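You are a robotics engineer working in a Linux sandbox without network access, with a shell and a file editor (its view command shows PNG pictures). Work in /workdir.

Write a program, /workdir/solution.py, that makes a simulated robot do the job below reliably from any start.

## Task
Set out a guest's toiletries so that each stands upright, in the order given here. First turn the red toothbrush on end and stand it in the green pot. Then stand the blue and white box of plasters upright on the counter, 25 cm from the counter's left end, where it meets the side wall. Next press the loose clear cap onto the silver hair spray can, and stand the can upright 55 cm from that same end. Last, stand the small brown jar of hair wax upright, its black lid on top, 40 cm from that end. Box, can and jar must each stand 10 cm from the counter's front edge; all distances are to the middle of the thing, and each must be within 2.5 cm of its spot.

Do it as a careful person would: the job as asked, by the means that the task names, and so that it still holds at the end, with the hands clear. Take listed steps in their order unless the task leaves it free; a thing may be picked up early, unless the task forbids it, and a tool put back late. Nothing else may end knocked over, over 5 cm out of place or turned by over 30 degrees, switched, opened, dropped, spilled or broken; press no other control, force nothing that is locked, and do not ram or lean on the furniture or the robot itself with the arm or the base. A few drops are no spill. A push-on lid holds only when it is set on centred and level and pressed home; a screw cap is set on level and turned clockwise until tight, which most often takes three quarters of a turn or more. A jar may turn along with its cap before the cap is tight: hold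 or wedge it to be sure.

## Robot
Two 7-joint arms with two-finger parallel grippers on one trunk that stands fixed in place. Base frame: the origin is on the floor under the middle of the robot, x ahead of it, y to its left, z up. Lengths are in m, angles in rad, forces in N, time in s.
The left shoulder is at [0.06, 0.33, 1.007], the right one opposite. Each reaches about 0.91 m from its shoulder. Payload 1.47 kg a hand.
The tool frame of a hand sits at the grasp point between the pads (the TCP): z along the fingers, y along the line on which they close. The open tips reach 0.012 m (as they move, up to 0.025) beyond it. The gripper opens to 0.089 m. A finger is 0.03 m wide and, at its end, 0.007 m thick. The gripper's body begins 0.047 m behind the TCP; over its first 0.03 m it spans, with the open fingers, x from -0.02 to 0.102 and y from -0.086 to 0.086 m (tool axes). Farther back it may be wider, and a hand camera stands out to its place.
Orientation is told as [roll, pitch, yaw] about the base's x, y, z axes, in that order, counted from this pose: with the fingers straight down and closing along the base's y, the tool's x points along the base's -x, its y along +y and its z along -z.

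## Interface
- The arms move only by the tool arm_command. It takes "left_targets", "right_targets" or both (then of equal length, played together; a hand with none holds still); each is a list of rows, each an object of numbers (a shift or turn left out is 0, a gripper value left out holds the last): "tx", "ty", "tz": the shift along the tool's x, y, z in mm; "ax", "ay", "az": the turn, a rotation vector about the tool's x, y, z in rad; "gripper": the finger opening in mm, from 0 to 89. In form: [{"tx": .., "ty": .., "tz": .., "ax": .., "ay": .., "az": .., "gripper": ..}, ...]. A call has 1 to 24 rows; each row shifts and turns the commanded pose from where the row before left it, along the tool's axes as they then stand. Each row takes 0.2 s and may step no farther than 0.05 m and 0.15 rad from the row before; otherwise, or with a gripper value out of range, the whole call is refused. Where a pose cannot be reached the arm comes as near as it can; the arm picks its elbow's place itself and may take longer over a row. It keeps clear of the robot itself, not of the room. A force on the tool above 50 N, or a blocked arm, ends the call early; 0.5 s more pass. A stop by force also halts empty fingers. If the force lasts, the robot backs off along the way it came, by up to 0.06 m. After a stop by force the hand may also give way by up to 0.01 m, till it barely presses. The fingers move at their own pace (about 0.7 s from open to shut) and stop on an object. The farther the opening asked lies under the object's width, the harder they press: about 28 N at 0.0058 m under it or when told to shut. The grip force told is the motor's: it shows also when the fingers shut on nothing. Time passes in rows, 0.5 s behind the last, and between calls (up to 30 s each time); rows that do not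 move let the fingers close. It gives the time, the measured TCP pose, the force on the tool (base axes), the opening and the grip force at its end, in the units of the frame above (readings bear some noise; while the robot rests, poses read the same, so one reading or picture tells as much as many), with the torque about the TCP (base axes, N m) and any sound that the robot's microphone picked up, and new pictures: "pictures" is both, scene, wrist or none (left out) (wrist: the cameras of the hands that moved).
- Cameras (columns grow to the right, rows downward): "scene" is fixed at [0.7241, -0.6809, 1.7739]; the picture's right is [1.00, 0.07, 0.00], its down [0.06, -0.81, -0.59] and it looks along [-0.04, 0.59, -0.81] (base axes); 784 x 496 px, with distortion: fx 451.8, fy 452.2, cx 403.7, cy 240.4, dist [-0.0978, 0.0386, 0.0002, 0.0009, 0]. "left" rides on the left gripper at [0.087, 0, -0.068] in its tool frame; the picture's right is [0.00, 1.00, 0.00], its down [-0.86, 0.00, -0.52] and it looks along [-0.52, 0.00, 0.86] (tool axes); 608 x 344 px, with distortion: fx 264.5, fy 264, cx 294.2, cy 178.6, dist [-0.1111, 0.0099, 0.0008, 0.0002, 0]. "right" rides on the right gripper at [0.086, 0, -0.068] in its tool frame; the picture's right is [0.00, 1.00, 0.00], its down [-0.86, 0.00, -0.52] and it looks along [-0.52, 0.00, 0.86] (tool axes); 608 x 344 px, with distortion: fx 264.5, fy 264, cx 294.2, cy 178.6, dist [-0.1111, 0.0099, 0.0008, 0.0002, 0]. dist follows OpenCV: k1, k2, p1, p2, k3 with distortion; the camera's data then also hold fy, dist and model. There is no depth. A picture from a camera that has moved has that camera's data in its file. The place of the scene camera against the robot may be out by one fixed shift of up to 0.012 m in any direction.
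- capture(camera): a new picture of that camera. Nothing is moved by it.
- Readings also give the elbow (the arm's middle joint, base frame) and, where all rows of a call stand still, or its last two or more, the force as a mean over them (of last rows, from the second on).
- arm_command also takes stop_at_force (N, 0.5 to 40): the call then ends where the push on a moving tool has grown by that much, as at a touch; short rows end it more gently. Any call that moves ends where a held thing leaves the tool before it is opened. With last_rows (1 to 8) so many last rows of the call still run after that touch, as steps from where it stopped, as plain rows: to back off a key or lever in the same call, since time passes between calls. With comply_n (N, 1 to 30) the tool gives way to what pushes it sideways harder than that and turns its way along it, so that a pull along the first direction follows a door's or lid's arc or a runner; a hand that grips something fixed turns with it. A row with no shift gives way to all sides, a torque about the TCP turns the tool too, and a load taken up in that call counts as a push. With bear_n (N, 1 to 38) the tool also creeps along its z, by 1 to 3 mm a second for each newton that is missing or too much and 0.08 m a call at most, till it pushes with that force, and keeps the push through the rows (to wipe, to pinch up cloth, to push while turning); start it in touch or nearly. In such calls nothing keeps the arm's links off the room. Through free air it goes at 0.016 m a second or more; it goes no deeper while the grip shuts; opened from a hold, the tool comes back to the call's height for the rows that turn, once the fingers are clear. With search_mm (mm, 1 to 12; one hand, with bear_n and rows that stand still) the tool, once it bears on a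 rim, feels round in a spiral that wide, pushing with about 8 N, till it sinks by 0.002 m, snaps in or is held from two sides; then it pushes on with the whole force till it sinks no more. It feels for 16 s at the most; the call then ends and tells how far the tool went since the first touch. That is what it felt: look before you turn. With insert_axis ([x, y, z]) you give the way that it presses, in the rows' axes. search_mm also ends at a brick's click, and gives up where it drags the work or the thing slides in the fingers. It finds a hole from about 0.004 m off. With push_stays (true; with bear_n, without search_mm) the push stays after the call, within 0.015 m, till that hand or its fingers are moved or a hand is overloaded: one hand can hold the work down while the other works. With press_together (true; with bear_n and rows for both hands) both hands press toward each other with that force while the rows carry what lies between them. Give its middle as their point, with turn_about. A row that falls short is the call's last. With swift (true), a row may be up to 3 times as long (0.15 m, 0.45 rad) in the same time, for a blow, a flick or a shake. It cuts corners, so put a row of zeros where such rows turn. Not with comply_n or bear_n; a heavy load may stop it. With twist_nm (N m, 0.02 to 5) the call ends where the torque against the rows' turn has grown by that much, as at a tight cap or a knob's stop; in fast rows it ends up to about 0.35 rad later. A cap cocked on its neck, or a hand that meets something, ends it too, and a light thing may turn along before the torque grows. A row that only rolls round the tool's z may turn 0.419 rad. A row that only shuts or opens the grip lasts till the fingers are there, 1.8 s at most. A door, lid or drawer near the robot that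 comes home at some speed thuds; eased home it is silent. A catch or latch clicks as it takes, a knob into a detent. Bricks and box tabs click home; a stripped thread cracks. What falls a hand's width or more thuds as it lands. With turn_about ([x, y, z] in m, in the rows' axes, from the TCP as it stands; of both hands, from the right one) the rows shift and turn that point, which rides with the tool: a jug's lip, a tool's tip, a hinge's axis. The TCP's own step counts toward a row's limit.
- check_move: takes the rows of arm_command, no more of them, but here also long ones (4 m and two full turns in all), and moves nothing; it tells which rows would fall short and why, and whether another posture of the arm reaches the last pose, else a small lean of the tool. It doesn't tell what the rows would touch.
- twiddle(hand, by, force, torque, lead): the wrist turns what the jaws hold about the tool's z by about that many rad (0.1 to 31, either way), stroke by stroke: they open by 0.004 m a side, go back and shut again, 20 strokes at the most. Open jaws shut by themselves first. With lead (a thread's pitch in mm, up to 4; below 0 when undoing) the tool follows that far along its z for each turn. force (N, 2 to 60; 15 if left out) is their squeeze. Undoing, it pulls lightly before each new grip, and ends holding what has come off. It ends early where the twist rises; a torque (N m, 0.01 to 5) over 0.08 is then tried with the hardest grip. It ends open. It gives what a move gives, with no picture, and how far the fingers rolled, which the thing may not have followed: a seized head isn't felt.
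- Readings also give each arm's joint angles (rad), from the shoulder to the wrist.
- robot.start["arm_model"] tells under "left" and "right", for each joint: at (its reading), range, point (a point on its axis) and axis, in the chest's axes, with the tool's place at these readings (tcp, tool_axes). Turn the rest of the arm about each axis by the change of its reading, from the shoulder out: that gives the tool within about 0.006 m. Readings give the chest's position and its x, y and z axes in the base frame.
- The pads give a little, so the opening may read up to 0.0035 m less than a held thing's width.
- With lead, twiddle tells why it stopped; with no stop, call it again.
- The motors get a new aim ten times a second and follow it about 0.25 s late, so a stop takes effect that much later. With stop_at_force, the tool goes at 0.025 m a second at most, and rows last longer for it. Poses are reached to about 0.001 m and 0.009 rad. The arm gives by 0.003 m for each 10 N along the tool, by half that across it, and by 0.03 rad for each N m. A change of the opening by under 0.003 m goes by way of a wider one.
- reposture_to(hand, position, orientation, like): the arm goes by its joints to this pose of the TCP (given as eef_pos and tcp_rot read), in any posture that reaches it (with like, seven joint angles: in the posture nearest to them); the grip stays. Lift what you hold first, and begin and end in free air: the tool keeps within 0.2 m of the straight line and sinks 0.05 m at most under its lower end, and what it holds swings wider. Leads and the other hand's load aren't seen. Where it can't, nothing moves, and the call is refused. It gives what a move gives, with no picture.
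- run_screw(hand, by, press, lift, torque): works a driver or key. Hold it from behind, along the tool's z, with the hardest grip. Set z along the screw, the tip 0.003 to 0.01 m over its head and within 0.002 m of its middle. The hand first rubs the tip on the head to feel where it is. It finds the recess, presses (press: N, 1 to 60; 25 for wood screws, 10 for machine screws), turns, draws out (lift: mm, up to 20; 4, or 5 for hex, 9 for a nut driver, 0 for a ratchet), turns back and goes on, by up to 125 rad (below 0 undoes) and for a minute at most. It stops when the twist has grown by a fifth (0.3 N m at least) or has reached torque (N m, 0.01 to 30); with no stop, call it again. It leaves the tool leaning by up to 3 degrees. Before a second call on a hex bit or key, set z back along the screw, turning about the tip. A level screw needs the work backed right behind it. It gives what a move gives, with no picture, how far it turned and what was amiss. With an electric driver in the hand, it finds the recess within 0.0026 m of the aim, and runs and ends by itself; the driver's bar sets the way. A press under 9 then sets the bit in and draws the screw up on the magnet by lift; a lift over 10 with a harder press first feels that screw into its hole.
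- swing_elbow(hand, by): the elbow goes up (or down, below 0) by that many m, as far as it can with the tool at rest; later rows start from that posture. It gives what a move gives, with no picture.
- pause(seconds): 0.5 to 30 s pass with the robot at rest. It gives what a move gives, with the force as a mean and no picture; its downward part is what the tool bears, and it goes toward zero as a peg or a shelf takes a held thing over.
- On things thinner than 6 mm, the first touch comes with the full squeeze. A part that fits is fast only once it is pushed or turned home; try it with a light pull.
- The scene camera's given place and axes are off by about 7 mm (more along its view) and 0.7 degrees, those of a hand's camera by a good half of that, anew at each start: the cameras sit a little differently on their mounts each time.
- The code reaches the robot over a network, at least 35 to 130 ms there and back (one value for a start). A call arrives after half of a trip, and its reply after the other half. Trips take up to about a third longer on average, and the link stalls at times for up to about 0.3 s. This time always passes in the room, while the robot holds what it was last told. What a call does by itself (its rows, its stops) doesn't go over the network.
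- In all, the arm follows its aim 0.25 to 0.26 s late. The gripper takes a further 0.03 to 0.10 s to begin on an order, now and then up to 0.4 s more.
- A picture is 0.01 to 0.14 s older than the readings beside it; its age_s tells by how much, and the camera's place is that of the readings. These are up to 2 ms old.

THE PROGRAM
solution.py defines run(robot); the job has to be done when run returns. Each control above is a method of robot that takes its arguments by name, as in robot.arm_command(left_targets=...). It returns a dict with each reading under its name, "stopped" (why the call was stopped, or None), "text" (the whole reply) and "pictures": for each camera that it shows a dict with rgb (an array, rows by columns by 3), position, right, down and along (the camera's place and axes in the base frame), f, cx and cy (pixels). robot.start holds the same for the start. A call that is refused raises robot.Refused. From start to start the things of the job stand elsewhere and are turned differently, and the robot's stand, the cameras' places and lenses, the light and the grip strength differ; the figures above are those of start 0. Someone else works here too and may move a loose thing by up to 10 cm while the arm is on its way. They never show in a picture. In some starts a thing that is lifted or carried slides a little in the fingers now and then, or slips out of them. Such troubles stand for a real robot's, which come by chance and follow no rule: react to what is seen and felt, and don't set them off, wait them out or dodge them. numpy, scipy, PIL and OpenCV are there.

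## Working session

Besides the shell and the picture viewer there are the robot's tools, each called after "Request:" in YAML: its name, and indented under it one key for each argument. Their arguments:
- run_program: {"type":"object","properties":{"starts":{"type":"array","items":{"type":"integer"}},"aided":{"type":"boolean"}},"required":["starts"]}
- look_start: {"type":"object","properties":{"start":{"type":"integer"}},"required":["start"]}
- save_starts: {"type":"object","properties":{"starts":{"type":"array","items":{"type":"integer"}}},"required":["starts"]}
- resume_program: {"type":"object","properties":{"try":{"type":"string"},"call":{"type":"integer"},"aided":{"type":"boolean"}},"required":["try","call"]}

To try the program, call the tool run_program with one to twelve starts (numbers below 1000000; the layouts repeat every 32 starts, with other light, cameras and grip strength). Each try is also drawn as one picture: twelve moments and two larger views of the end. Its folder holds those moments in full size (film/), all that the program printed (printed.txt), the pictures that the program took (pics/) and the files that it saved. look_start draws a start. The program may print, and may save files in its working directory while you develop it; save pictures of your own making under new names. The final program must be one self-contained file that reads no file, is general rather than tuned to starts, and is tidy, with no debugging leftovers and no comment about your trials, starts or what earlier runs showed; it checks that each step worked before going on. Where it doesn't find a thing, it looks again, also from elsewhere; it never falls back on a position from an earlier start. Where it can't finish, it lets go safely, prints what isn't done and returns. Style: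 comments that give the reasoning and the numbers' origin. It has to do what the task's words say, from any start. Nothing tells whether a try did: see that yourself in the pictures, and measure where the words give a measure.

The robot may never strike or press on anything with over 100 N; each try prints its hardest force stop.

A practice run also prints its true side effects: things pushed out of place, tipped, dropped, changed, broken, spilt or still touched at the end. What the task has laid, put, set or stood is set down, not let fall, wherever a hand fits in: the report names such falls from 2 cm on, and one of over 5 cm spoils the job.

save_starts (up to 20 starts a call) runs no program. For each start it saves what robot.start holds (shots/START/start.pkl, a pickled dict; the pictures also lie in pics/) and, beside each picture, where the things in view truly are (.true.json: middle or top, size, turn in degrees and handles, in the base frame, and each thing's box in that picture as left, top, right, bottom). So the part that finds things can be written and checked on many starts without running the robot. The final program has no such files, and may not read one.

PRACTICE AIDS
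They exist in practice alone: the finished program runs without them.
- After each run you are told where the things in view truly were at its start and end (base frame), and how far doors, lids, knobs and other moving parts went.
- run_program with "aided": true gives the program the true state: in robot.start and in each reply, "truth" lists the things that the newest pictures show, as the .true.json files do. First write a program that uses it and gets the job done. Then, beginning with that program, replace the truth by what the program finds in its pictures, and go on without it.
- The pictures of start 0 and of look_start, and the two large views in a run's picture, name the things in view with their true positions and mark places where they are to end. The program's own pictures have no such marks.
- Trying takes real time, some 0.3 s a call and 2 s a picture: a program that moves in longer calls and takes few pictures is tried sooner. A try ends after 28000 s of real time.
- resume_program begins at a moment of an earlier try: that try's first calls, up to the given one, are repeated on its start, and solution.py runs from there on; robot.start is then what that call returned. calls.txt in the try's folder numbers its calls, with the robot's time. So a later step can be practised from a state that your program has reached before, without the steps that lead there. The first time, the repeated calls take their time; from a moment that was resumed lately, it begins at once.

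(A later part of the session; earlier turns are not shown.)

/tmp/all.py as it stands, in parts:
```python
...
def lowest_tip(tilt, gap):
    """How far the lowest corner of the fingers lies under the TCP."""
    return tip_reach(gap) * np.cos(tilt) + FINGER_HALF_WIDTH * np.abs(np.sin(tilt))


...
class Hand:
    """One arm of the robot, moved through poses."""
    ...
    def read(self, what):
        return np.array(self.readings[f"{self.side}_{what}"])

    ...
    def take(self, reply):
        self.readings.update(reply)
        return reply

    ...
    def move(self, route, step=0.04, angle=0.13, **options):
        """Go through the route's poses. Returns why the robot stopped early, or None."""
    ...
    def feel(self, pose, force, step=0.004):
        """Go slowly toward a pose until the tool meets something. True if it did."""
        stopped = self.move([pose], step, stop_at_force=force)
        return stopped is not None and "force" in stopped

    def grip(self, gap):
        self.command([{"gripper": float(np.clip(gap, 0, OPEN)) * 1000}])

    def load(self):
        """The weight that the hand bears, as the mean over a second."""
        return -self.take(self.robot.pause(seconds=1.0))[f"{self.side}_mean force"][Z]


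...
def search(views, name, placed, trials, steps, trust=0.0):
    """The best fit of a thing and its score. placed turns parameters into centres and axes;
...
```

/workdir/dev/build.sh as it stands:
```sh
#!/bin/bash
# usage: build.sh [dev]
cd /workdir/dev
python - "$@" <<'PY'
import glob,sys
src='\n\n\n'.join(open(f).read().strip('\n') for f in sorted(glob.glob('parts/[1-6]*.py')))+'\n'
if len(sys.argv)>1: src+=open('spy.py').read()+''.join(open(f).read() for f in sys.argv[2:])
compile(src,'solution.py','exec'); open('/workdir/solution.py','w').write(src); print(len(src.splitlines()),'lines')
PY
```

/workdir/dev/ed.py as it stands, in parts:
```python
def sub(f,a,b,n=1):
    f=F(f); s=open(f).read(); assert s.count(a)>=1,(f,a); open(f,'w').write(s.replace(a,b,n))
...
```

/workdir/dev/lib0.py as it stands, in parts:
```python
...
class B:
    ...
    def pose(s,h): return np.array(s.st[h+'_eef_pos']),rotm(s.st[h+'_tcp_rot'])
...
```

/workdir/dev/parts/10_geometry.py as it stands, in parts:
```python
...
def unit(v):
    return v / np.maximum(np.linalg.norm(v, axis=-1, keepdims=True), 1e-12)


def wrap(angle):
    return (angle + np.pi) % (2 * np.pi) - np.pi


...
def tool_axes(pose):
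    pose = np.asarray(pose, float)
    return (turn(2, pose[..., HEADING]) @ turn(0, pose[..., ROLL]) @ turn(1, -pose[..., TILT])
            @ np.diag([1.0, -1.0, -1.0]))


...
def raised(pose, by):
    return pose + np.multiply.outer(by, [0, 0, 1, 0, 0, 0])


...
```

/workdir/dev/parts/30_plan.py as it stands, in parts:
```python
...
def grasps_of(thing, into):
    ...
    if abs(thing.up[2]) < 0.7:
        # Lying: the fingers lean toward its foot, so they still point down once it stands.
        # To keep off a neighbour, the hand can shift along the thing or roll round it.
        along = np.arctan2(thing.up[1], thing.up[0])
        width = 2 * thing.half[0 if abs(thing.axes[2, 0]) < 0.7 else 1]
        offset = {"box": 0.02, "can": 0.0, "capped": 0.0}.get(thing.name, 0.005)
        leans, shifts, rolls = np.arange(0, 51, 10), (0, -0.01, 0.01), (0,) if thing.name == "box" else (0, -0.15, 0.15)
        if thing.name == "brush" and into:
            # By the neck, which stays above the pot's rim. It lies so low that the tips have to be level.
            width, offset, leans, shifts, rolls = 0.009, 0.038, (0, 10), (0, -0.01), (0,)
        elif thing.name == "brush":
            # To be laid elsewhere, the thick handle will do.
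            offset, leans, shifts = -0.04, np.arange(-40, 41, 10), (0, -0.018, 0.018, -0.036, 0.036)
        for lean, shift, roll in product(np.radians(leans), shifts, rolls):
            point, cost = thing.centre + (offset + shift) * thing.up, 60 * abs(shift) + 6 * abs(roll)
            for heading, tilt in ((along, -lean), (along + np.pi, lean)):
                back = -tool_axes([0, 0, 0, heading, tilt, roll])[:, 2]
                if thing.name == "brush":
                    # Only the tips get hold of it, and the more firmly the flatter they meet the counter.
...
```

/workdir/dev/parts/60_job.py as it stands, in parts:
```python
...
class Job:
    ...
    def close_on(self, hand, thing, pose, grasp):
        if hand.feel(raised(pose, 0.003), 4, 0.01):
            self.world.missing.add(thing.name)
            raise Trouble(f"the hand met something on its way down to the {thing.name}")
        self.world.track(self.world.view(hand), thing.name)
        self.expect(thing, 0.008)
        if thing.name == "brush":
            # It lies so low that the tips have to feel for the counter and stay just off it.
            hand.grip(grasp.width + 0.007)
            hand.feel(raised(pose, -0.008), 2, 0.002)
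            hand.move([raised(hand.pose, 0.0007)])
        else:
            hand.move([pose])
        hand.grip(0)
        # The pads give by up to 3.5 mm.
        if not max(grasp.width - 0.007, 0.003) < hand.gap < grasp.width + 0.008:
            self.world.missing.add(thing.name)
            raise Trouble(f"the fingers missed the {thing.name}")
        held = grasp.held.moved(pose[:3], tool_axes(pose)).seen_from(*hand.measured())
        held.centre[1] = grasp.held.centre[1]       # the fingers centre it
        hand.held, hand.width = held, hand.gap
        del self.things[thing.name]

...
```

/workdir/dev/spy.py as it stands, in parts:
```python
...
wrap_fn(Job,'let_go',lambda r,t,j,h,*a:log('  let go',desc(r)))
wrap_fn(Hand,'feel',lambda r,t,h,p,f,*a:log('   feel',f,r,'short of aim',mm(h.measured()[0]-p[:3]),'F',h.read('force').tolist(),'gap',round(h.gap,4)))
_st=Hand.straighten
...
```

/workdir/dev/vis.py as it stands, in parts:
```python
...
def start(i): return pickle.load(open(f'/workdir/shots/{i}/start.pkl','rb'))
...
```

```bash
cd /workdir/runs; for f in 01[4-9]*/log.txt 02[01]*/log.txt; do grep -A1 'feel 2 ' $f | grep -E 'feel 2 |holding|TROUBLE' | tr '\n' ' ' | sed -e 's/\[ *[0-9]* *[0-9.]*\] *//g' -e 's/short of aim//g' | cut -c1-250; echo " $f"; done
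```

```text
feel 2 True  [-0.1, -0.7, 6.9] F [0.4, 0.1, 0.3] gap 0.0158 holding brush 0.0107 err [-0.6, 1.6, -1.0] tilt 0 yaw -74.0 
 014_start41/log.txt
feel 2 True  [0.1, -0.7, 6.7] F [0.1, -0.9, -0.3] gap 0.0156 holding brush 0.0094 err [0.7, 0.7, -2.0] tilt 1 yaw -152.0 
 014_start47/log.txt
feel 2 True  [-0.1, -1.1, 6.8] F [-0.4, -0.2, -0.2] gap 0.0157 holding brush 0.0092 err [-0.1, -0.3, -1.0] tilt 7 yaw -175.0 
 014_start49/log.txt
feel 2 True  [-0.6, 0.7, 7.0] F [-0.1, 0.8, 0.6] gap 0.0155 holding brush 0.0101 err [-1.9, -1.0, -1.0] tilt 0 yaw -148.0 
 014_start50/log.txt
feel 2 True  [0.7, -0.5, 7.1] F [0.8, 0.7, 0.6] gap 0.0158 holding brush 0.0102 err [1.3, -2.9, -1.0] tilt 0 yaw 119.0 
 014_start51/log.txt
feel 2 True  [-0.2, 0.3, 6.9] F [-0.8, 0.0, 0.9] gap 0.0155 holding brush 0.0105 err [3.3, -7.5, -1.0] tilt 1 yaw 114.0 
 014_start52/log.txt
feel 2 True  [0.8, -0.3, 6.8] F [-0.3, -0.6, -0.4] gap 0.0157 holding brush 0.0096 err [-1.2, 2.5, -2.0] tilt 0 yaw -66.0 
 014_start53/log.txt
feel 2 True  [0.3, 0.8, 7.1] F [0.5, 0.9, 0.3] gap 0.0154 holding brush 0.0102 err [-1.2, -6.5, -1.0] tilt 1 yaw 79.0 
 014_start54/log.txt
feel 2 True  [0.8, -1.3, 7.0] F [0.2, 0.3, 0.9] gap 0.0157 holding brush 0.0095 err [-0.6, 2.1, -1.0] tilt 1 yaw 107.0 
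 014_start55/log.txt
feel 2 True  [-0.1, -0.4, 6.9] F [-0.7, -0.4, 0.2] gap 0.0158 holding brush 0.0095 err [-0.3, 0.8, -1.0] tilt 1 yaw 95.0 
 014_start63/log.txt
feel 2 True  [0.7, 0.1, 7.2] F [-0.1, -0.1, 1.0] gap 0.0158 holding brush 0.0091 err [0.1, -1.0, -1.0] tilt 2 yaw -86.0 
 015_start56/log.txt
feel 2 True  [0.9, -0.3, 6.9] F [0.4, 0.3, -0.1] gap 0.0158 holding brush 0.0096 err [0.8, 1.9, -1.0] tilt 0 yaw 90.0 
 015_start57/log.txt
feel 2 True  [-0.1, -0.6, 6.8] F [0.1, -0.2, 0.5] gap 0.0156 holding brush 0.0103 err [-1.7, -7.5, -1.0] tilt 0 yaw 73.0 
 015_start58/log.txt
feel 2 True  [0.4, -0.2, 7.0] F [0.9, 0.2, -0.3] gap 0.016 holding brush 0.0097 err [1.2, 0.6, -2.0] tilt 0 yaw 63.0 
 015_start59/log.txt
feel 2 True  [0.0, -0.4, 7.0] F [0.0, -0.1, 0.2] gap 0.0156 holding brush 0.0103 err [0.9, -0.6, -1.0] tilt 0 yaw -15.0 
 015_start60/log.txt
feel 2 True  [0.1, -0.5, 6.9] F [-0.4, -0.1, 0.0] gap 0.0157 holding brush 0.0094 err [2.2, -0.9, -1.0] tilt 1 yaw 165.0 
 015_start61/log.txt
feel 2 True  [0.6, -0.9, 6.8] F [0.2, -0.6, 0.2] gap 0.0154 holding brush 0.0095 err [0.3, 1.1, -2.0] tilt 1 yaw -95.0 
 015_start62/log.txt
feel 2 True  [-0.1, 0.5, 6.9] F [-0.4, -0.1, 0.5] gap 0.0155 holding brush 0.0095 err [-2.3, -0.2, -1.0] tilt 0 yaw -165.0 
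 015_start64/log.txt
feel 2 True  [-0.1, -0.7, 7.0] F [-0.4, 0.4, 0.3] gap 0.0158 holding brush 0.009 err [-0.0, 1.9, -1.0] tilt 1 yaw 96.0 
 015_start65/log.txt
feel 2 True  [-0.4, 0.0, 6.9] F [1.0, -0.5, 0.4] gap 0.0157 holding brush 0.0103 err [7.3, 2.8, -1.0] tilt 0 yaw -159.0 feel 2 True  [-1.3, -1.6, 6.9] F [0.3, 0.0, 0.4] gap 0.0162 holding brush 0.0099 err [0.4, 0.7, -1.0] tilt 1 yaw -155.0 
 015_start66/log.txt
feel 2 True  [0.2, -0.2, 7.1] F [0.4, 0.1, -0.1] gap 0.0155 holding brush 0.0095 err [-0.2, -0.7, -1.0] tilt 1 yaw -89.0 
 015_start67/log.txt
feel 2 True  [0.2, -0.2, 7.1] F [0.2, 1.0, 1.4] gap 0.0156 !! TROUBLE the fingers missed the brush feel 2 True  [-0.2, -0.2, 6.9] F [0.2, -0.5, 0.2] gap 0.016 holding brush 0.0096 err [0.6, 0.6, -2.0] tilt 0 yaw 39.0 
 015_start68/log.txt
feel 2 True  [0.5, 0.0, 6.8] F [0.3, 0.4, 0.0] gap 0.0154 holding brush 0.0112 err [1.3, 0.2, -2.0] tilt 0 yaw -165.0 
 016_start0/log.txt
feel 2 True  [-0.2, -0.8, 6.7] F [0.5, -0.7, 0.0] gap 0.0154 holding brush 0.0104 err [0.6, -7.0, -1.0] tilt 0 yaw 96.0 
 016_start1/log.txt
feel 2 True  [0.7, -0.2, 7.0] F [-0.2, -0.1, 1.3] gap 0.0155 holding brush 0.0099 err [-0.1, -2.9, -2.0] tilt 0 yaw 91.0 
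 016_start10/log.txt
feel 2 True  [0.2, -0.1, 6.8] F [-0.7, -0.3, 0.8] gap 0.0159 holding brush 0.0093 err [0.4, 1.8, -1.0] tilt 1 yaw 92.0 
 016_start11/log.txt
feel 2 True  [0.4, 0.1, 6.9] F [-0.1, -0.8, 0.0] gap 0.0155 holding brush 0.0094 err [-0.3, 1.3, -1.0] tilt 1 yaw 95.0 feel 2 True  [-0.5, -0.1, 6.8] F [-0.5, 0.1, 0.4] gap 0.016 feel 2 True  [0.4, 0.3, 6.8] F [-0.6, -0.1, -0.2] gap 0.0161 feel 2 Tru
 016_start12/log.txt
feel 2 True  [0.7, 0.1, 6.8] F [0.0, -0.4, 0.0] gap 0.0156 holding brush 0.0095 err [0.2, 0.7, -1.0] tilt 1 yaw 97.0 
 016_start13/log.txt
feel 2 True  [-0.2, 0.0, 6.9] F [-0.3, -0.1, 0.2] gap 0.0156 holding brush 0.0091 err [-0.9, 0.4, -1.0] tilt 0 yaw -160.0 
 016_start2/log.txt
feel 2 True  [-0.0, -0.6, 6.8] F [0.1, -1.3, 0.2] gap 0.0157 holding brush 0.0096 err [0.3, 1.5, -1.0] tilt 1 yaw -90.0 
 016_start3/log.txt
feel 2 True  [-0.6, -0.1, 7.0] F [0.4, -0.7, 0.4] gap 0.0157 holding brush 0.0102 err [-3.3, -6.0, -1.0] tilt 2 yaw 63.0 
 016_start6/log.txt
feel 2 True  [-1.4, -0.0, 6.8] F [0.0, -0.4, -0.1] gap 0.0156 holding brush 0.009 err [-1.4, -1.6, -2.0] tilt 2 yaw -112.0 
 016_start7/log.txt
feel 2 True  [0.4, 0.6, 6.8] F [0.3, 0.1, 0.5] gap 0.0159 holding brush 0.0097 err [1.6, 0.7, -1.0] tilt 1 yaw 24.0 
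 016_start8/log.txt
feel 2 True  [-0.2, -0.5, 6.9] F [-0.2, 0.1, 0.5] gap 0.0156 holding brush 0.0104 err [0.4, -1.4, -1.0] tilt 1 yaw -74.0 
 016_start9/log.txt
 018_start10/log.txt
feel 2 True  [-0.1, 0.5, 6.8] F [-1.2, -0.2, -0.1] gap 0.0155 holding brush 0.01 err [6.3, -1.4, -1.0] tilt 0 yaw 163.0 
 019_start69/log.txt
feel 2 True  [0.0, -1.7, 6.8] F [-0.2, -0.6, 0.9] gap 0.0159 holding brush 0.0102 err [-0.6, -2.5, -1.0] tilt 0 yaw 62.0 
 019_start70/log.txt
feel 2 True  [-0.6, -0.4, 7.1] F [0.7, 0.0, 0.1] gap 0.0155 holding brush 0.0103 err [-1.4, -1.7, -1.0] tilt 1 yaw -112.0 
 019_start71/log.txt
feel 2 True  [0.5, -0.5, 6.9] F [0.2, 0.3, 0.3] gap 0.0153 holding brush 0.0097 err [2.6, 0.8, -2.0] tilt 2 yaw 24.0 
 019_start72/log.txt
feel 2 True  [0.6, -0.5, 7.0] F [0.0, 0.4, 0.4] gap 0.0156 holding brush 0.0104 err [0.7, -0.5, -1.0] tilt 1 yaw -73.0 
 019_start73/log.txt
feel 2 True  [0.2, 0.6, 7.0] F [-0.4, -0.3, 0.7] gap 0.0158 holding brush 0.0095 err [0.1, 0.6, -1.0] tilt 0 yaw 91.0 
 019_start74/log.txt
feel 2 True  [0.0, -1.0, 6.9] F [-0.6, 0.0, 0.9] gap 0.0157 holding brush 0.0106 err [3.3, -6.2, -1.0] tilt 1 yaw 121.0 
 019_start75/log.txt
feel 2 True  [0.3, -0.1, 6.8] F [-0.4, 0.6, -0.2] gap 0.0155 holding brush 0.0102 err [0.3, -5.8, -2.0] tilt 0 yaw 94.0 
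 019_start90/log.txt
feel 2 True  [0.5, -0.9, 6.9] F [0.0, 0.4, 0.8] gap 0.0158 holding brush 0.0102 err [-2.7, -6.4, -1.0] tilt 0 yaw 63.0 
 019_start91/log.txt
feel 2 True  [0.3, -0.4, 6.9] F [0.2, 0.0, 1.0] gap 0.0157 holding brush 0.0092 err [1.5, 0.4, -1.0] tilt 0 yaw 3.0 
 019_start92/log.txt
feel 2 True  [-0.4, -0.5, 6.9] F [0.0, 0.6, 0.8] gap 0.0155 holding brush 0.0091 err [-1.0, -0.4, -2.0] tilt 0 yaw -165.0 
 019_start96/log.txt
feel 2 True  [0.0, -0.2, 6.9] F [-0.9, -0.4, 1.1] gap 0.0154 holding brush 0.0097 err [-0.1, 2.1, -2.0] tilt 0 yaw 96.0 
 019_start97/log.txt
feel 2 True  [0.1, -0.8, 6.9] F [-0.7, 1.0, 1.2] gap 0.0158 holding brush 0.0105 err [0.9, -6.7, -1.0] tilt 0 yaw 96.0 
 020_start1/log.txt
feel 2 True  [0.4, -0.9, 6.7] F [-0.4, 0.8, 0.9] gap 0.0156 holding brush 0.0107 err [4.0, -6.2, -1.0] tilt 0 yaw 121.0 
 020_start11/log.txt
feel 2 True  [-0.4, 0.3, 6.8] F [-0.6, 0.1, -0.5] gap 0.0157 holding brush 0.0097 err [0.5, 2.3, -1.0] tilt 1 yaw 93.0 
 020_start12/log.txt
feel 2 True  [0.1, -0.7, 7.0] F [0.2, 0.2, 0.7] gap 0.0156 holding brush 0.0097 err [0.6, -1.5, -1.0] tilt 0 yaw 96.0 
 020_start13/log.txt
feel 2 True  [-0.5, -1.0, 6.8] F [0.7, -0.9, 0.7] gap 0.0155 holding brush 0.0092 err [-0.9, 0.2, -1.0] tilt 0 yaw -160.0 
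 020_start2/log.txt
feel 2 True  [-0.4, 0.0, 6.9] F [-1.3, 0.0, 0.0] gap 0.0152 holding brush 0.0095 err [0.2, -0.3, -1.0] tilt 0 yaw -90.0 feel 2 True  [0.6, 0.8, 7.0] F [0.6, -0.3, 0.6] gap 0.0164 holding brush 0.0097 err [2.5, -0.5, -1.0] tilt 1 yaw 176.0 
 020_start3/log.txt
feel 2 True  [-0.6, 0.1, 7.1] F [0.5, 0.1, 0.1] gap 0.0156 holding brush 0.0098 err [-1.5, -2.2, -1.0] tilt 0 yaw -113.0 
 020_start7/log.txt
feel 2 True  [0.6, 0.2, 6.8] F [0.2, 0.2, 1.4] gap 0.0155 holding brush 0.0099 err [0.7, 0.2, -2.0] tilt 1 yaw 24.0 
 020_start8/log.txt
feel 2 True  [0.5, -0.4, 6.9] F [-0.6, -0.2, -0.4] gap 0.0156 holding brush 0.0085 err [0.1, -0.3, -2.0] tilt 1 yaw -165.0 
 021_start0/log.txt
feel 2 True  [0.1, -0.6, 7.0] F [0.0, 0.1, 1.8] gap 0.0155 holding brush 0.0106 err [3.5, -6.1, -1.0] tilt 0 yaw 121.0 
 021_start11/log.txt
feel 2 True  [0.3, -1.3, 7.0] F [0.4, 0.0, -0.2] gap 0.0155 holding brush 0.0093 err [0.0, 0.1, -2.0] tilt 0 yaw 97.0 
 021_start13/log.txt
feel 2 True  [0.3, 0.2, 6.8] F [0.0, 0.4, 0.1] gap 0.0155 holding brush 0.0091 err [-0.7, -1.5, -1.0] tilt 1 yaw -112.0 
 021_start7/log.txt
feel 2 True  [-1.2, 0.3, 7.0] F [0.3, 0.2, -0.2] gap 0.0156 holding brush 0.0104 err [0.2, -0.1, -1.0] tilt 0 yaw -74.0 
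 021_start9/log.txt
```

```bash
cd /workdir; cat > solution.py <<'E'
import numpy as np
def run(robot):
    s=robot.start
    print(s['t'],s['right_eef_pos'],s['right_tcp_rot'],'gap',s['right_finger_gap'],s['right_finger_force'],s['right_force'],s['stopped'])
    robot.capture(camera='right')
E
```

```text
(no output)
```

Request:
resume_program:
  try: "021_start7"
  call: 33
  aided: true

```text
start 7: the program ran to its end; ended at 75 s after 1 calls; force stops 0; side effects: none; picture: runs/025_start7/film.png
truly, at the start (base frame, m): toothbrush middle [0.518, -0.35, 0.824], turned -113.0 degrees; toothbrush pot top [0.647, -0.33, 0.822], turned -77.0 degrees; box of plasters middle [0.568, 0.36, 0.868], turned -40.0 degrees; short counter top [0.815, 0.17, 0.816], turned -90.0 degrees; hair spray can middle [0.464, -0.047, 0.91], turned 118.0 degrees; hair wax tin middle [0.63, 0.08, 0.85], turned -90.0 degrees; spray button middle [0.464, -0.047, 1.013], slid to -0.0 (shut 0.0, open 0.003); wax tin lid middle [0.63, 0.08, 0.88], turned -90.0 degrees
truly, at the end (base frame, m): toothbrush middle [0.554, -0.269, 0.824], turned -112.0 degrees; toothbrush pot top [0.647, -0.33, 0.822], turned -77.0 degrees; box of plasters middle [0.568, 0.36, 0.868], turned -40.0 degrees; short counter top [0.815, 0.17, 0.816], turned -90.0 degrees; hair spray can middle [0.464, -0.047, 0.91], turned 118.0 degrees; hair wax tin middle [0.63, 0.08, 0.85], turned -90.0 degrees; toothbrush pot middle [0.647, -0.33, 0.866], turned -77.0 degrees; spray button middle [0.464, -0.047, 1.013], slid to -0.0 (shut 0.0, open 0.003); sponge middle [0.78, -0.03, 0.832]; wax tin lid middle [0.63, 0.08, 0.88], turned -90.0 degrees; left cupboard door middle [0.459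, -0.291, 0.443], turned to 0.0 degrees (shut 0.0, open 95.0)
truly, parts that move: spray button slides from 0 (shut) to 3 (open) mm: -0 at the start, -0 to -0 on the way, -0 at the end; left cupboard door turns from 0 (shut) to 95 (open) degrees: 0 at the start, 0 to 0 on the way, 0 at the end
75.3 [0.5385, -0.3076, 0.8436] [0.0, 0.173, -1.96] gap 0.0155 0.4 [0.5, -0.1, -0.1] stopped in row 4 (right hand): the force on the tool changed by as much as was asked; the commanded pose now lies on the row's line, as far along as the tool got
```

```bash
cd /workdir/runs; for f in 01[4-9]*/log.txt 02[01]*/log.txt; do python - $f <<'E'
import sys,re
L=open(sys.argv[1]).read().splitlines(); last=None
for i,l in enumerate(L):
    if 'plan_pick' in l and 'brush [' in l: last=re.search(r'brush (\[.*\])',l).group(1)
    if 'feel 2 ' in l:
        nxt=[m for m in L[i+1:i+40] if re.search('holding|TROUBLE|carried to|inhand',m)][:3]
        p=eval(last)
        if abs(p[4])>0.05 or any('TROUBLE' in m for m in nxt): print(sys.argv[1][:-8],p[3:],' | '.join(re.sub(r'^\[.*?\] *','',m)[:95] for m in nxt))
E
done
```

```text
015_start57 [-1.56, 0.17, 0.0] holding brush 0.0096 err [0.8, 1.9, -1.0] tilt 0 yaw 90.0 | inhand brush shift [1.5, 0.0, 0.3] turn -0.000 | old err [-1.3, -0.4, 1.8] tilt 80 yaw -153.0 | | carried to [0.4, -0.37, 0.96, 0.52, -1.23, 0.0] 0.0096 2.5s brush err [-1.1, -0.3, 0.4] tilt 80
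015_start66 [0.37, 0.0, 0.0] holding brush 0.0103 err [7.3, 2.8, -1.0] tilt 0 yaw -159.0 | !! TROUBLE the brush slipped out of the fingers | holding brush 0.0099 err [0.4, 0.7, -1.0] tilt 1 yaw -155.0
015_start68 [0.66, 0.0, 0.0] !! TROUBLE the fingers missed the brush | holding brush 0.0096 err [0.6, 0.6, -2.0] tilt 0 yaw 39.0
016_start12 [-1.51, 0.0, 0.0] holding brush 0.0094 err [-0.3, 1.3, -1.0] tilt 1 yaw 95.0 | !! TROUBLE the brush slipped out of the fingers | !! TROUBLE the fingers missed the brush
016_start12 [1.55, -0.17, 0.0] !! TROUBLE the fingers missed the brush | !! TROUBLE the fingers missed the brush
016_start12 [1.61, -0.17, 0.0] !! TROUBLE the fingers missed the brush | !! TROUBLE the fingers missed the brush
016_start12 [1.57, -0.17, -0.15] !! TROUBLE the fingers missed the brush | !! TROUBLE the fingers missed the brush
016_start12 [1.53, 0.0, -0.15] !! TROUBLE the fingers missed the brush | !! TROUBLE the fingers missed the brush
016_start12 [1.47, -0.17, -0.15] !! TROUBLE the fingers missed the brush | !! TROUBLE the fingers missed the brush
016_start12 [1.44, -0.17, -0.15] !! TROUBLE the fingers missed the brush | holding brush 0.0071 err [-0.2, -0.1, -2.0] tilt 22 yaw 77.0 | !! TROUBLE the brush slipped out of the fingers
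016_start12 [1.41, 0.0, -0.15] holding brush 0.0071 err [-0.2, -0.1, -2.0] tilt 22 yaw 77.0 | !! TROUBLE the brush slipped out of the fingers | !! TROUBLE neither hand can bring the brush to its place
016_start3 [1.57, 0.0, 0.0] holding brush 0.0096 err [0.3, 1.5, -1.0] tilt 1 yaw -90.0 | !! TROUBLE the brush slipped out of the fingers | !! TROUBLE neither hand can bring the brush to its place
016_start6 [-2.04, 0.0, 0.0] holding brush 0.0102 err [-3.3, -6.0, -1.0] tilt 2 yaw 63.0 | !! TROUBLE the brush slipped out of the fingers | holding box 0.0249 err [2.7, -2.0, -0.5] tilt 0 yaw -40.0
019_start92 [0.06, -0.17, 0.0] holding brush 0.0092 err [1.5, 0.4, -1.0] tilt 0 yaw 3.0 | inhand brush shift [-3.0, 0.0, 0.5] turn -0.000 | old err [0.6, 1.0, 0.9] tilt 81 yaw 46.0 | ne | carried to [0.67, -0.32, 0.96, 0.79, 1.23, 0.0] 0.0092 2.3s brush err [0.9, 0.9, -1.8] tilt 81 
019_start96 [0.28, 0.17, 0.0] holding brush 0.0091 err [-1.0, -0.4, -2.0] tilt 0 yaw -165.0 | inhand brush shift [1.9, -0.0, 6.1] turn -0.070 | old err [0.3, -1.5, 0.8] tilt 81 yaw -86.0 |  | inhand brush shift [-1.9, 0.0, -0.5] turn 0.000 | old err [0.6, -6.7, -4.1] tilt 77 yaw -87.0 |
020_start12 [-1.5, 0.0, 0.0] holding brush 0.0097 err [0.5, 2.3, -1.0] tilt 1 yaw 93.0 | !! TROUBLE the brush slipped out of the fingers
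020_start3 [1.59, 0.0, 0.0] holding brush 0.0095 err [0.2, -0.3, -1.0] tilt 0 yaw -90.0 | !! TROUBLE the brush slipped out of the fingers | holding brush 0.0097 err [2.5, -0.5, -1.0] tilt 1 yaw 176.0
021_start0 [0.25, 0.17, 0.0] holding brush 0.0085 err [0.1, -0.3, -2.0] tilt 1 yaw -165.0 | inhand brush shift [-3.0, 0.0, -0.5] turn -0.000 | old err [-0.1, -2.4, -0.2] tilt 81 yaw -89.0 | carried to [0.52, -0.44, 0.96, 1.57, -1.22, 0.0] 0.0085 2.8s brush err [-0.4, -2.8, 2.4] tilt 8
021_start7 [1.19, 0.17, 0.0] holding brush 0.0091 err [-0.7, -1.5, -1.0] tilt 1 yaw -112.0 | !! TROUBLE the brush slipped out of the fingers
```

```bash
cd /workdir/dev; ./build.sh >/dev/null; cat >> /workdir/solution.py <<'E'

def run(robot):
    import pickle
    st=pickle.load(open('/workdir/shots/7/start.pkl','rb'))
    rd=dict(robot.start)
    if 'arm_model' not in rd: robot.start['arm_model']=st['arm_model']
    h=Hand(robot,'right',rd)
    def br():
        b=[t for t in rd.get('truth') or [] if t['name']=='toothbrush']; return b[0] if b else None
    h.take(robot.capture(camera='right'))
    base=h.pose.copy()
    for tilt,shift in ((0.17,0),(0.085,0),(0,0),(0.17,-0.01),(0,-0.01),(-0.17,0)):
        out=[]
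        for rise in (-0.7,0.7,2,3.5,5):
            b=br(); yaw=np.radians(b['yaw']); up=np.array([np.cos(yaw),np.sin(yaw),0])
            if up@[-0.38,-0.92,0]<0: up=-up
            p=base.copy(); p[TILT]=tilt; p[HEADING]+=wrap(np.arctan2(-up[1],-up[0])-p[HEADING])
            p[:3]=np.array(b['centre'])+(0.038+shift)*up-0.017*tool_axes(p)[:,2]; p[Z]=COUNTER_Z+0.002+lowest_tip(tilt,0.009)
            h.move([raised(h.pose,0.012),raised(p,0.012),raised(p,0.002)],0.01)
            h.feel(raised(p,-0.008),2,0.002); h.move([raised(h.pose,rise/1000)]); z0=h.read('eef_pos')[2]
            h.grip(0); g=h.gap; dz=h.read('eef_pos')[2]-z0; f=h.read('force')[2]; q=h.pose
            h.move([raised(h.pose,0.012)],0.01); g2=h.gap; t=br()
            out.append(f'{rise}: g{g*1000:.1f} dz{dz*1000:.1f} F{f} ->g{g2*1000:.1f} t{t["tilt"]}')
            h.move([raised(q,0.001)],0.01); h.grip(0.016)
        print(tilt,shift,' | '.join(out))
E
```

```text
(no output)
```

Request:
resume_program:
  try: "021_start7"
  call: 33
  aided: true

```text
start 7: the program ran to its end; ended at 361 s after 224 calls; force stops 0; side effects: none; picture: runs/026_start7/film.png
truly, at the start (base frame, m): toothbrush middle [0.518, -0.35, 0.824], turned -113.0 degrees; toothbrush pot top [0.647, -0.33, 0.822], turned -77.0 degrees; box of plasters middle [0.568, 0.36, 0.868], turned -40.0 degrees; short counter top [0.815, 0.17, 0.816], turned -90.0 degrees; hair spray can middle [0.464, -0.047, 0.91], turned 118.0 degrees; hair wax tin middle [0.63, 0.08, 0.85], turned -90.0 degrees; spray button middle [0.464, -0.047, 1.013], slid to -0.0 (shut 0.0, open 0.003); wax tin lid middle [0.63, 0.08, 0.88], turned -90.0 degrees
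truly, at the end (base frame, m): toothbrush middle [0.573, -0.274, 0.824], turned -104.0 degrees; toothbrush pot top [0.656, -0.331, 0.822], turned -78.0 degrees; box of plasters middle [0.568, 0.36, 0.868], turned -40.0 degrees; short counter top [0.815, 0.17, 0.816], turned -90.0 degrees; hair spray can middle [0.464, -0.047, 0.91], turned 118.0 degrees; hair wax tin middle [0.63, 0.08, 0.85], turned -90.0 degrees; toothbrush pot middle [0.656, -0.331, 0.866], turned -78.0 degrees; spray button middle [0.464, -0.047, 1.013], slid to -0.0 (shut 0.0, open 0.003); sponge middle [0.78, -0.03, 0.832]; wax tin lid middle [0.63, 0.08, 0.88], turned -90.0 degrees; left cupboard door middle [0.459, -0.291, 0.443], turned to 0.0 degrees (shut 0.0, open 95.0); nail brush middle [0.78, 0.08, 0.833], turned -5.0 degrees
truly, parts that move: spray button slides from 0 (shut) to 3 (open) mm: -0 at the start, -0 to -0 on the way, -0 at the end; left cupboard door turns from 0 (shut) to 95 (open) degrees: 0 at the start, 0 to 0 on the way, 0 at the end
0.17 0 -0.7: g8.8 dz-0.2 F2.0 ->g8.8 t0 | 0.7: g9.1 dz-0.1 F-0.2 ->g9.1 t1 | 2: g0.0 dz2.1 F3.4 ->g0.0 t11 | 3.5: g0.2 dz1.2 F2.1 ->g0.2 t11 | 5: g0.0 dz-0.1 F0.0 ->g0.0 t11
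0.085 0 -0.7: g8.9 dz-0.2 F2.7 ->g8.9 t9 | 0.7: g9.4 dz0.0 F0.5 ->g9.4 t10 | 2: g0.0 dz1.9 F3.9 ->g0.0 t11 | 3.5: g0.1 dz0.9 F1.8 ->g0.1 t11 | 5: g0.0 dz0.0 F-0.1 ->g0.0 t11
0 0 -0.7: g9.5 dz-0.3 F2.0 ->g9.5 t8 | 0.7: g9.0 dz0.1 F-0.1 ->g9.0 t7 | 2: g0.1 dz3.5 F4.5 ->g0.1 t11 | 3.5: g0.0 dz2.9 F4.1 ->g0.0 t11 | 5: g0.1 dz1.2 F2.4 ->g0.1 t11
0.17 -0.01 -0.7: g0.0 dz4.6 F7.9 ->g0.0 t11 | 0.7: g0.1 dz4.2 F6.9 ->g0.1 t11 | 2: g0.2 dz2.2 F3.6 ->g0.2 t11 | 3.5: g0.0 dz1.2 F2.0 ->g0.0 t11 | 5: g0.0 dz-0.2 F-0.1 ->g0.0 t0
0 -0.01 -0.7: g10.4 dz-0.2 F2.0 ->g10.4 t2 | 0.7: g10.5 dz0.9 F0.0 ->g10.5 t1 | 2: g10.5 dz-0.1 F-0.2 ->g10.5 t7 | 3.5: g0.1 dz3.2 F4.0 ->g0.1 t11 | 5: g0.0 dz2.0 F3.2 ->g0.0 t0
-0.17 0 -0.7: g9.6 dz0.0 F2.2 ->g9.6 t1 | 0.7: g9.1 dz0.3 F-0.4 ->g9.1 t2 | 2: g9.3 dz-0.1 F0.0 ->g9.3 t1 | 3.5: g0.1 dz2.5 F4.8 ->g0.1 t11 | 5: g0.0 dz1.0 F2.5 ->g0.0 t0
```

```bash
cd /workdir/dev; grep -E 'feel 2 |plan_pick right brush' ../runs/021_start13/log.txt; ./build.sh >/dev/null; cat >> /workdir/solution.py <<'E'

def run(robot):
    import pickle
    st=pickle.load(open('/workdir/shots/13/start.pkl','rb'))
    rd=dict(robot.start)
    if 'arm_model' not in rd: robot.start['arm_model']=st['arm_model']
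    h=Hand(robot,'right',rd)
    def br():
        b=[t for t in rd.get('truth') or [] if t['name']=='toothbrush']; return b[0] if b else None
    h.take(robot.capture(camera='right'))
    base=h.pose.copy(); b=br(); up0=unit((base[:3]-b['centre'])*[1,1,0]); s=np.sign(up0[:2]@[np.cos(base[3]),np.sin(base[3])])
    for lean,shift in ((0,0),(0,-0.005),(0,-0.01),(0,-0.015),(0,-0.02),(0,0.006),(0,0.012),(0,0.02),(0,0.03),(0.17,0.006),(0.17,0.012),(0.17,0.02),(0.17,0.03),(0.17,0),(-0.09,0),(-0.09,-0.01),(0,0)):
        out=[]; tilt=-s*lean
        for rise in (-0.5,1.2,2,2.8,3.6,4.5):
            b=br(); yaw=np.radians(b['yaw']); up=np.array([np.cos(yaw),np.sin(yaw),0])
            if up@up0<0: up=-up
            p=base.copy(); p[TILT]=tilt; p[HEADING]+=wrap(np.arctan2(s*up[1],s*up[0])-p[HEADING])
            p[:3]=np.array(b['centre'])+(0.038+shift)*up-0.017*tool_axes(p)[:,2]; p[Z]=COUNTER_Z+0.002+lowest_tip(tilt,0.009)
            h.move([raised(p,0.002)],0.004)
            h.feel(raised(p,-0.008),2,0.002); h.move([raised(h.pose,rise/1000)]); z0=h.read('eef_pos')[2]
            h.grip(0); g=h.gap; dz=h.read('eef_pos')[2]-z0; q=h.pose
            if g>0.003: h.move([raised(h.pose,0.012)],0.01)
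            g2=h.gap; t=br()
            out.append(f'{rise}: t{b["tilt"]} g{g*1000:.1f}>{g2*1000:.1f} t{t["tilt"]}')
            h.move([raised(q,0.001)],0.01); h.grip(0.02)
            if g2<0.003: break
        print(lean,shift,' | '.join(out))
E
```

```text
[  9   35.5] plan_pick right brush [0.44, -0.39, 0.84, -1.44, 0.0, 0.0] 3.4s
[ 21   54.3]    feel 2 True short of aim [0.3, -1.3, 7.0] F [0.4, 0.0, -0.2] gap 0.0155
```

Request:
resume_program:
  try: "021_start13"
  call: 21
  aided: true

```text
start 13: the program ran to its end; ended at 673 s after 529 calls; force stops 0; side effects: none; picture: runs/027_start13/film.png
truly, at the start (base frame, m): toothbrush middle [0.438, -0.424, 0.824], turned 96.0 degrees; toothbrush pot top [0.607, -0.209, 0.822], turned -28.0 degrees; box of plasters middle [0.565, 0.319, 0.868], turned -40.0 degrees; short counter top [0.765, 0.22, 0.816], turned -90.0 degrees; hair spray can middle [0.446, 0.07, 0.91], turned -54.0 degrees; hair wax tin middle [0.58, 0.13, 0.85], turned -90.0 degrees; spray button middle [0.446, 0.07, 1.013], slid to -0.0 (shut 0.0, open 0.003); wax tin lid middle [0.58, 0.13, 0.88], turned -90.0 degrees; hair spray cap middle [0.58, 0.23, 0.846], turned -90.0 degrees; toothbrush pot middle [0.607, -0.209, 0.866], turned -28.0 degrees
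truly, at the end (base frame, m): toothbrush middle [0.459, -0.413, 0.824], turned 90.0 degrees; toothbrush pot top [0.607, -0.209, 0.822], turned -28.0 degrees; box of plasters middle [0.565, 0.319, 0.868], turned -40.0 degrees; short counter top [0.765, 0.22, 0.816], turned -90.0 degrees; hair spray can middle [0.446, 0.07, 0.91], turned -54.0 degrees; hair wax tin middle [0.58, 0.13, 0.85], turned -90.0 degrees; toothbrush pot middle [0.607, -0.209, 0.866], turned -28.0 degrees; spray button middle [0.446, 0.07, 1.013], slid to -0.0 (shut 0.0, open 0.003); wax tin lid middle [0.58, 0.13, 0.88], turned -90.0 degrees; left cupboard door middle [0.409, -0.241, 0.443], turned to 0.0 degrees (shut 0.0, open 95.0); hair spray cap middle [0.58, 0.23, 0.846], turned -90.0 degrees
truly, parts that move: spray button slides from 0 (shut) to 3 (open) mm: -0 at the start, -0 to -0 on the way, -0 at the end; left cupboard door turns from 0 (shut) to 95 (open) degrees: 0 at the start, 0 to 0 on the way, 0 at the end
0 0 -0.5: t0 g9.4>9.4 t0 | 1.2: t11 g9.1>9.1 t8 | 2: t11 g9.5>9.0 t5 | 2.8: t0 g8.2>0.0 t11
0 -0.005 -0.5: t11 g10.0>10.0 t7 | 1.2: t11 g10.0>10.0 t12 | 2: t11 g10.0>10.0 t12 | 2.8: t11 g10.1>10.1 t11 | 3.6: t11 g0.0>0.0 t6
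0 -0.01 -0.5: t11 g10.3>10.3 t5 | 1.2: t0 g10.3>10.3 t2 | 2: t0 g10.3>10.3 t2 | 2.8: t0 g10.2>10.2 t0 | 3.6: t11 g0.2>0.2 t0
0 -0.015 -0.5: t11 g10.9>10.9 t9 | 1.2: t11 g10.6>10.6 t12 | 2: t11 g10.7>10.7 t12 | 2.8: t11 g10.9>10.9 t8 | 3.6: t11 g0.0>0.0 t5
0 -0.02 -0.5: t0 g11.6>11.6 t1 | 1.2: t0 g11.5>11.5 t1 | 2: t0 g11.3>11.3 t2 | 2.8: t0 g11.1>11.1 t1 | 3.6: t0 g9.9>0.1 t11
0 0.006 -0.5: t3 g10.3>10.3 t0 | 1.2: t0 g9.4>7.9 t20 | 2: t11 g8.4>0.0 t0
0 0.012 -0.5: t0 g12.0>12.0 t0 | 1.2: t11 g11.3>11.3 t6 | 2: t11 g0.2>0.2 t1
0 0.02 -0.5: t0 g13.1>13.1 t0 | 1.2: t0 g12.7>12.7 t1 | 2: t11 g10.1>10.1 t6 | 2.8: t0 g10.0>10.0 t5 | 3.6: t11 g10.0>10.0 t6 | 4.5: t0 g10.1>10.1 t5
0 0.03 -0.5: t0 g13.0>13.0 t1 | 1.2: t0 g12.4>12.4 t1 | 2: t11 g10.1>10.1 t5 | 2.8: t0 g10.0>10.0 t7 | 3.6: t11 g10.2>10.2 t5 | 4.5: t0 g10.3>10.3 t7
0.17 0.006 -0.5: t11 g10.1>10.1 t4 | 1.2: t0 g9.8>9.8 t0 | 2: t0 g0.0>0.0 t6
0.17 0.012 -0.5: t0 g11.5>11.5 t1 | 1.2: t0 g11.3>11.3 t1 | 2: t11 g0.2>0.2 t2
0.17 0.02 -0.5: t11 g12.9>12.9 t7 | 1.2: t11 g12.6>12.6 t11 | 2: t11 g10.4>10.4 t6 | 2.8: t0 g9.9>9.9 t7 | 3.6: t11 g9.9>9.9 t4 | 4.5: t0 g9.8>9.8 t7
0.17 0.03 -0.5: t0 g12.9>12.9 t2 | 1.2: t0 g12.6>12.6 t2 | 2: t0 g9.9>9.9 t6 | 2.8: t0 g10.0>10.0 t6 | 3.6: t0 g10.1>10.1 t5 | 4.5: t0 g9.6>9.6 t4
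0.17 0 -0.5: t0 g8.7>8.7 t2 | 1.2: t0 g8.2>8.2 t1 | 2: t0 g8.6>8.6 t0 | 2.8: t0 g0.0>0.0 t6
-0.09 0 -0.5: t0 g9.6>9.6 t2 | 1.2: t0 g9.9>9.9 t0 | 2: t0 g9.1>9.1 t3 | 2.8: t0 g7.8>0.1 t11
-0.09 -0.01 -0.5: t1 g10.3>10.3 t3 | 1.2: t0 g10.4>10.4 t0 | 2: t0 g10.5>10.5 t1 | 2.8: t0 g8.1>0.1 t0
0 0 -0.5: t11 g9.6>9.6 t8 | 1.2: t0 g9.3>9.3 t2 | 2: t0 g9.4>9.4 t1 | 2.8: t0 g0.0>0.0 t4
```

```bash
cd /workdir/dev; cat dry_move.py; cat ed.py; ls ../shots | wc -l; rm -rf parts_021; cp -r parts parts_021
python - <<'E'
from ed import *
sub(30,"""            # By the neck, which stays above the pot's rim. It lies so low that the tips have to be level.
            width, offset, leans, shifts, rolls = 0.009, 0.038, (0, 10), (0, -0.01), (0,)
""","""            # By the neck, which stays above the pot's rim. It lies so low that the tips have to be level.
            width, offset, leans, shifts, rolls = 0.009, 0.034, (0,), (0, 0.004, -0.008), (0,)
""")
sub(60,"""            # It lies so low that the tips have to feel for the counter and stay just off it.
            hand.grip(grasp.width + 0.007)
            hand.feel(raised(pose, -0.008), 2, 0.002)
            hand.move([raised(hand.pose, 0.0007)])
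""","""            # Tips that are 3 mm up ride over the thin neck, so they feel for the counter and
            # keep in light touch with it (0.5 mm makes under 2 N).
            hand.grip(grasp.width + 0.007)
            hand.feel(raised(pose, -0.008), 2, 0.002)
            hand.move([raised(hand.pose, -0.0005)])
""")
E
export OMP_NUM_THREADS=1 OPENBLAS_NUM_THREADS=1; (python dry.py $(seq 0 15) > /tmp/d1.txt 2>&1 &  python dry.py $(seq 16 31) > /tmp/d2.txt 2>&1; wait); cut -c1-260 /tmp/d1.txt /tmp/d2.txt
```

```text
import dry,sys; from dry import *
name=sys.argv[1]
def mover(seed):
    def change(F):
        r=np.random.default_rng(seed); t=F.things[name]
        for _ in range(200):
            a=r.uniform(0,6.3); d=r.uniform(.05,.1)*np.array([np.cos(a),np.sin(a),0]); n=S.Thing(name,t.centre+d,S.turn(2,r.uniform(-.4,.4))@t.axes); B=n.balls()
            e,w=F.counter.measure(B[:,:3].T); ec,_=F.counter.measure(n.centre)
            if ec>.03 and e.max()<.31 and w.min()>.01 and all((o.distance(B[:,:3].T)-B[:,3]).min()>.004 for k,o in F.things.items() if k!=name): break
        F.things[name]=n; F.out.append(f'@{r2(n.centre[:2])} near '+min((f"{(o.distance(B[:,:3].T)-B[:,3]).min():.3f} {k}" for k,o in F.things.items() if k!=name)))
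    return change
if name=='brush':
    sl=S.Job.steps_left; S.Job.steps_left=lambda j:[s for s in sl(j) if 'tooth' in s[0]]; S.Job.last_look=lambda j:None
for k in map(int,sys.argv[2:]): print(k,go(k%32,mover(k))[1][:330],flush=True)
def sub(f,a,b,n=1):
    f=F(f); s=open(f).read(); assert s.count(a)>=1,(f,a); open(f,'w').write(s.replace(a,b,n))
def cut(f,a,b,new):
    f=F(f); s=open(f).read(); i=s.index(a); j=s.index(b,i) if b else len(s); open(f,'w').write(s[:i]+new+s[j:])
def F(f):
    import glob
    return glob.glob(f'/workdir/dev/parts/{f}_*.py')[0] if isinstance(f,int) else f
32
0 ok rows 523 elbow 0.028 33s tuck r:brush[0.26, 0.0, 0.0] l:box[8.73, -0.52, -0.16] l:cap[7.85, 0.42, 0.0] l:jar[6.81, 0.21, 0.0] 
1 ok rows 552 elbow 0.036 30s r:brush[-1.47, 0.0, 0.0] l:box[8.73, 0.35, -0.16] l:cap[5.24, 0.21, 0.0] l:jar[3.93, 0.0, 0.0] 
2 ok rows 601 elbow 0.068 22s tuck tuck r:brush[0.37, 0.0, 0.0] l:box[8.73, 0.0, 0.0] l:cap[5.24, 0.0, 0.0] l:jar[7.07, 0.0, 0.0] 
3 ok rows 585 elbow 0.056 26s r:brush[-1.57, 0.0, 0.0] l:box[5.59, -0.17, 0.16] l:cap[5.24, 0.0, 0.0] l:jar[4.97, 0.0, 0.0] 
4 ok rows 601 elbow 0.094 19s tuck r:brush[0.68, 0.0, 0.0] tuck l:box[8.73, 0.0, 0.0] l:cap[5.24, 0.0, 0.0] l:jar[3.67, 0.0, 0.0] 
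5 ok rows 583 elbow 0.113 19s r:brush[-0.3, 0.0, 0.0] l:box[8.73, 0.0, 0.0] l:cap[5.24, 0.0, 0.0] l:jar[7.07, 0.0, 0.0] 
6 ok rows 576 elbow 0.087 14s r:brush[1.1, 0.0, 0.0] tuck l:box[8.73, 0.0, 0.0] l:cap[5.24, 0.0, 0.0] l:jar[5.24, 0.0, 0.0] 
7 ok rows 517 elbow 0.026 27s tuck tuck r:brush[1.17, 0.0, 0.0] l:box[8.73, -0.52, -0.16] l:cap[8.12, 0.21, 0.0] l:jar[7.07, 0.21, 0.0] tuck 
8 ok rows 550 elbow 0.032 25s tuck r:brush[0.42, 0.0, 0.0] tuck l:box[2.44, -0.17, -0.16] l:cap[1.83, 0.21, 0.0] l:jar[-1.31, 0.0, 0.0] 
9 ok rows 523 elbow 0.031 31s tuck r:brush[1.85, 0.0, 0.0] l:box[8.73, 0.17, -0.16] l:cap[7.59, 0.42, 0.0] l:jar[6.81, 0.21, 0.0] 
10 ok rows 607 elbow 0.087 26s tuck r:brush[1.59, 0.0, 0.0] tuck l:box[8.73, 0.0, 0.0] l:cap[5.24, 0.21, 0.0] l:jar[5.5, 0.0, 0.0] 
11 ok rows 560 elbow 0.113 24s tuck r:brush[-1.03, 0.0, 0.0] l:box[8.73, -0.17, 0.0] l:cap[8.12, 0.21, 0.0] tuck l:jar[6.28, 0.0, 0.0] 
12 ok rows 561 elbow 0.078 15s tuck r:brush[-1.5, 0.0, 0.0] l:box[8.73, 0.0, 0.0] l:cap[5.24, 0.0, 0.0] l:jar[3.93, 0.0, 0.0] tuck 
13 ok rows 621 elbow 0.068 15s r:brush[-1.47, 0.0, 0.0] l:box[8.73, 0.0, 0.0] l:cap[5.24, 0.0, 0.0] l:jar[3.67, 0.0, 0.0] 
14 ok rows 536 elbow 0.068 12s r:brush[-0.91, 0.0, 0.0] l:box[8.73, 0.0, 0.0] l:cap[5.24, 0.0, 0.0] l:jar[7.07, 0.0, 0.0] 
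15 ok rows 542 elbow 0.074 13s r:brush[0.49, 0.0, 0.0] l:box[8.73, -0.52, 0.0] l:cap[5.24, 0.0, 0.0] l:jar[4.97, 0.0, 0.0] 
16 ok rows 533 elbow 0.042 12s r:brush[-0.1, 0.0, 0.0] tuck l:box[5.59, 0.0, 0.0] l:cap[5.24, 0.0, 0.0] l:jar[3.67, 0.0, 0.0] 
17 ok rows 521 elbow 0.072 19s r:brush[0.09, 0.0, 0.0] l:box[5.59, -0.35, 0.0] l:cap[5.24, 0.21, 0.0] l:jar[5.5, 0.0, 0.0] 
18 ok rows 505 elbow 0.109 22s tuck r:brush[0.56, 0.0, 0.0] l:box[8.73, 0.0, 0.0] l:cap[8.12, 0.21, 0.0] l:jar[7.85, 0.0, 0.0] 
19 ok rows 614 elbow 0.108 18s r:brush[-1.06, 0.0, 0.0] l:box[5.59, -0.35, 0.0] l:cap[5.24, 0.0, 0.0] l:jar[3.67, 0.0, 0.0] 
20 ok rows 513 elbow 0.065 23s tuck tuck r:brush[-1.15, 0.0, 0.0] l:box[8.73, 0.0, 0.0] l:cap[7.07, 0.0, 0.0] l:jar[7.85, 0.0, 0.0] 
21 ok rows 611 elbow 0.112 21s tuck r:brush[2.01, 0.0, 0.0] tuck l:box[8.73, 0.0, 0.0] l:cap[5.24, 0.0, 0.0] l:jar[5.76, 0.0, 0.0] 
22 ok rows 616 elbow 0.035 20s tuck r:brush[-1.78, 0.0, 0.0] l:box[8.73, 0.0, 0.0] l:cap[5.24, 0.0, 0.0] l:jar[3.93, 0.0, 0.0] tuck 
23 ok rows 628 elbow 0.050 29s r:brush[1.87, 0.0, 0.0] tuck tuck l:box[-0.7, -0.17, 0.16] l:cap[0.79, 0.0, 0.0] l:jar[-1.31, 0.0, 0.0] 
24 ok rows 547 elbow 0.041 20s tuck r:brush[-1.5, 0.0, 0.0] tuck l:box[5.59, -0.35, 0.16] l:cap[5.24, 0.0, 0.0] l:jar[4.97, 0.0, 0.0] 
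25 ok rows 539 elbow 0.040 26s r:brush[-1.55, 0.0, 0.0] tuck tuck l:box[8.73, 0.0, 0.0] l:cap[8.12, 0.21, 0.0] l:jar[6.54, 0.0, 0.0] 
26 ok rows 558 elbow 0.027 26s tuck r:brush[-1.5, 0.0, 0.0] l:box[8.73, 0.35, 0.0] l:cap[7.85, 0.21, 0.0] l:jar[6.81, 0.0, 0.0] 
27 ok rows 607 elbow 0.036 18s tuck r:brush[-2.04, 0.0, 0.0] l:box[8.73, -0.35, -0.16] l:cap[5.24, 0.0, 0.0] l:jar[6.81, 0.0, 0.0] 
28 ok rows 529 elbow 0.038 18s tuck r:brush[0.05, 0.0, 0.0] tuck l:box[5.59, 0.17, 0.0] l:cap[8.12, 0.21, 0.0] l:jar[6.54, 0.21, 0.0] 
29 ok rows 532 elbow 0.046 30s r:brush[-0.26, 0.0, 0.0] tuck l:box[5.59, -0.35, 0.16] l:cap[3.93, 0.21, 0.0] l:jar[4.45, 0.0, 0.0] tuck 
30 ok rows 632 elbow 0.056 15s r:brush[1.5, 0.0, 0.0] tuck l:box[8.73, 0.0, 0.0] l:cap[5.24, 0.0, 0.0] l:jar[3.67, 0.0, 0.0] tuck 
31 ok rows 608 elbow 0.098 13s tuck r:brush[1.66, 0.0, 0.0] tuck l:box[5.59, 0.0, 0.0] l:cap[5.24, 0.0, 0.0] l:jar[3.67, 0.0, 0.0] 
```

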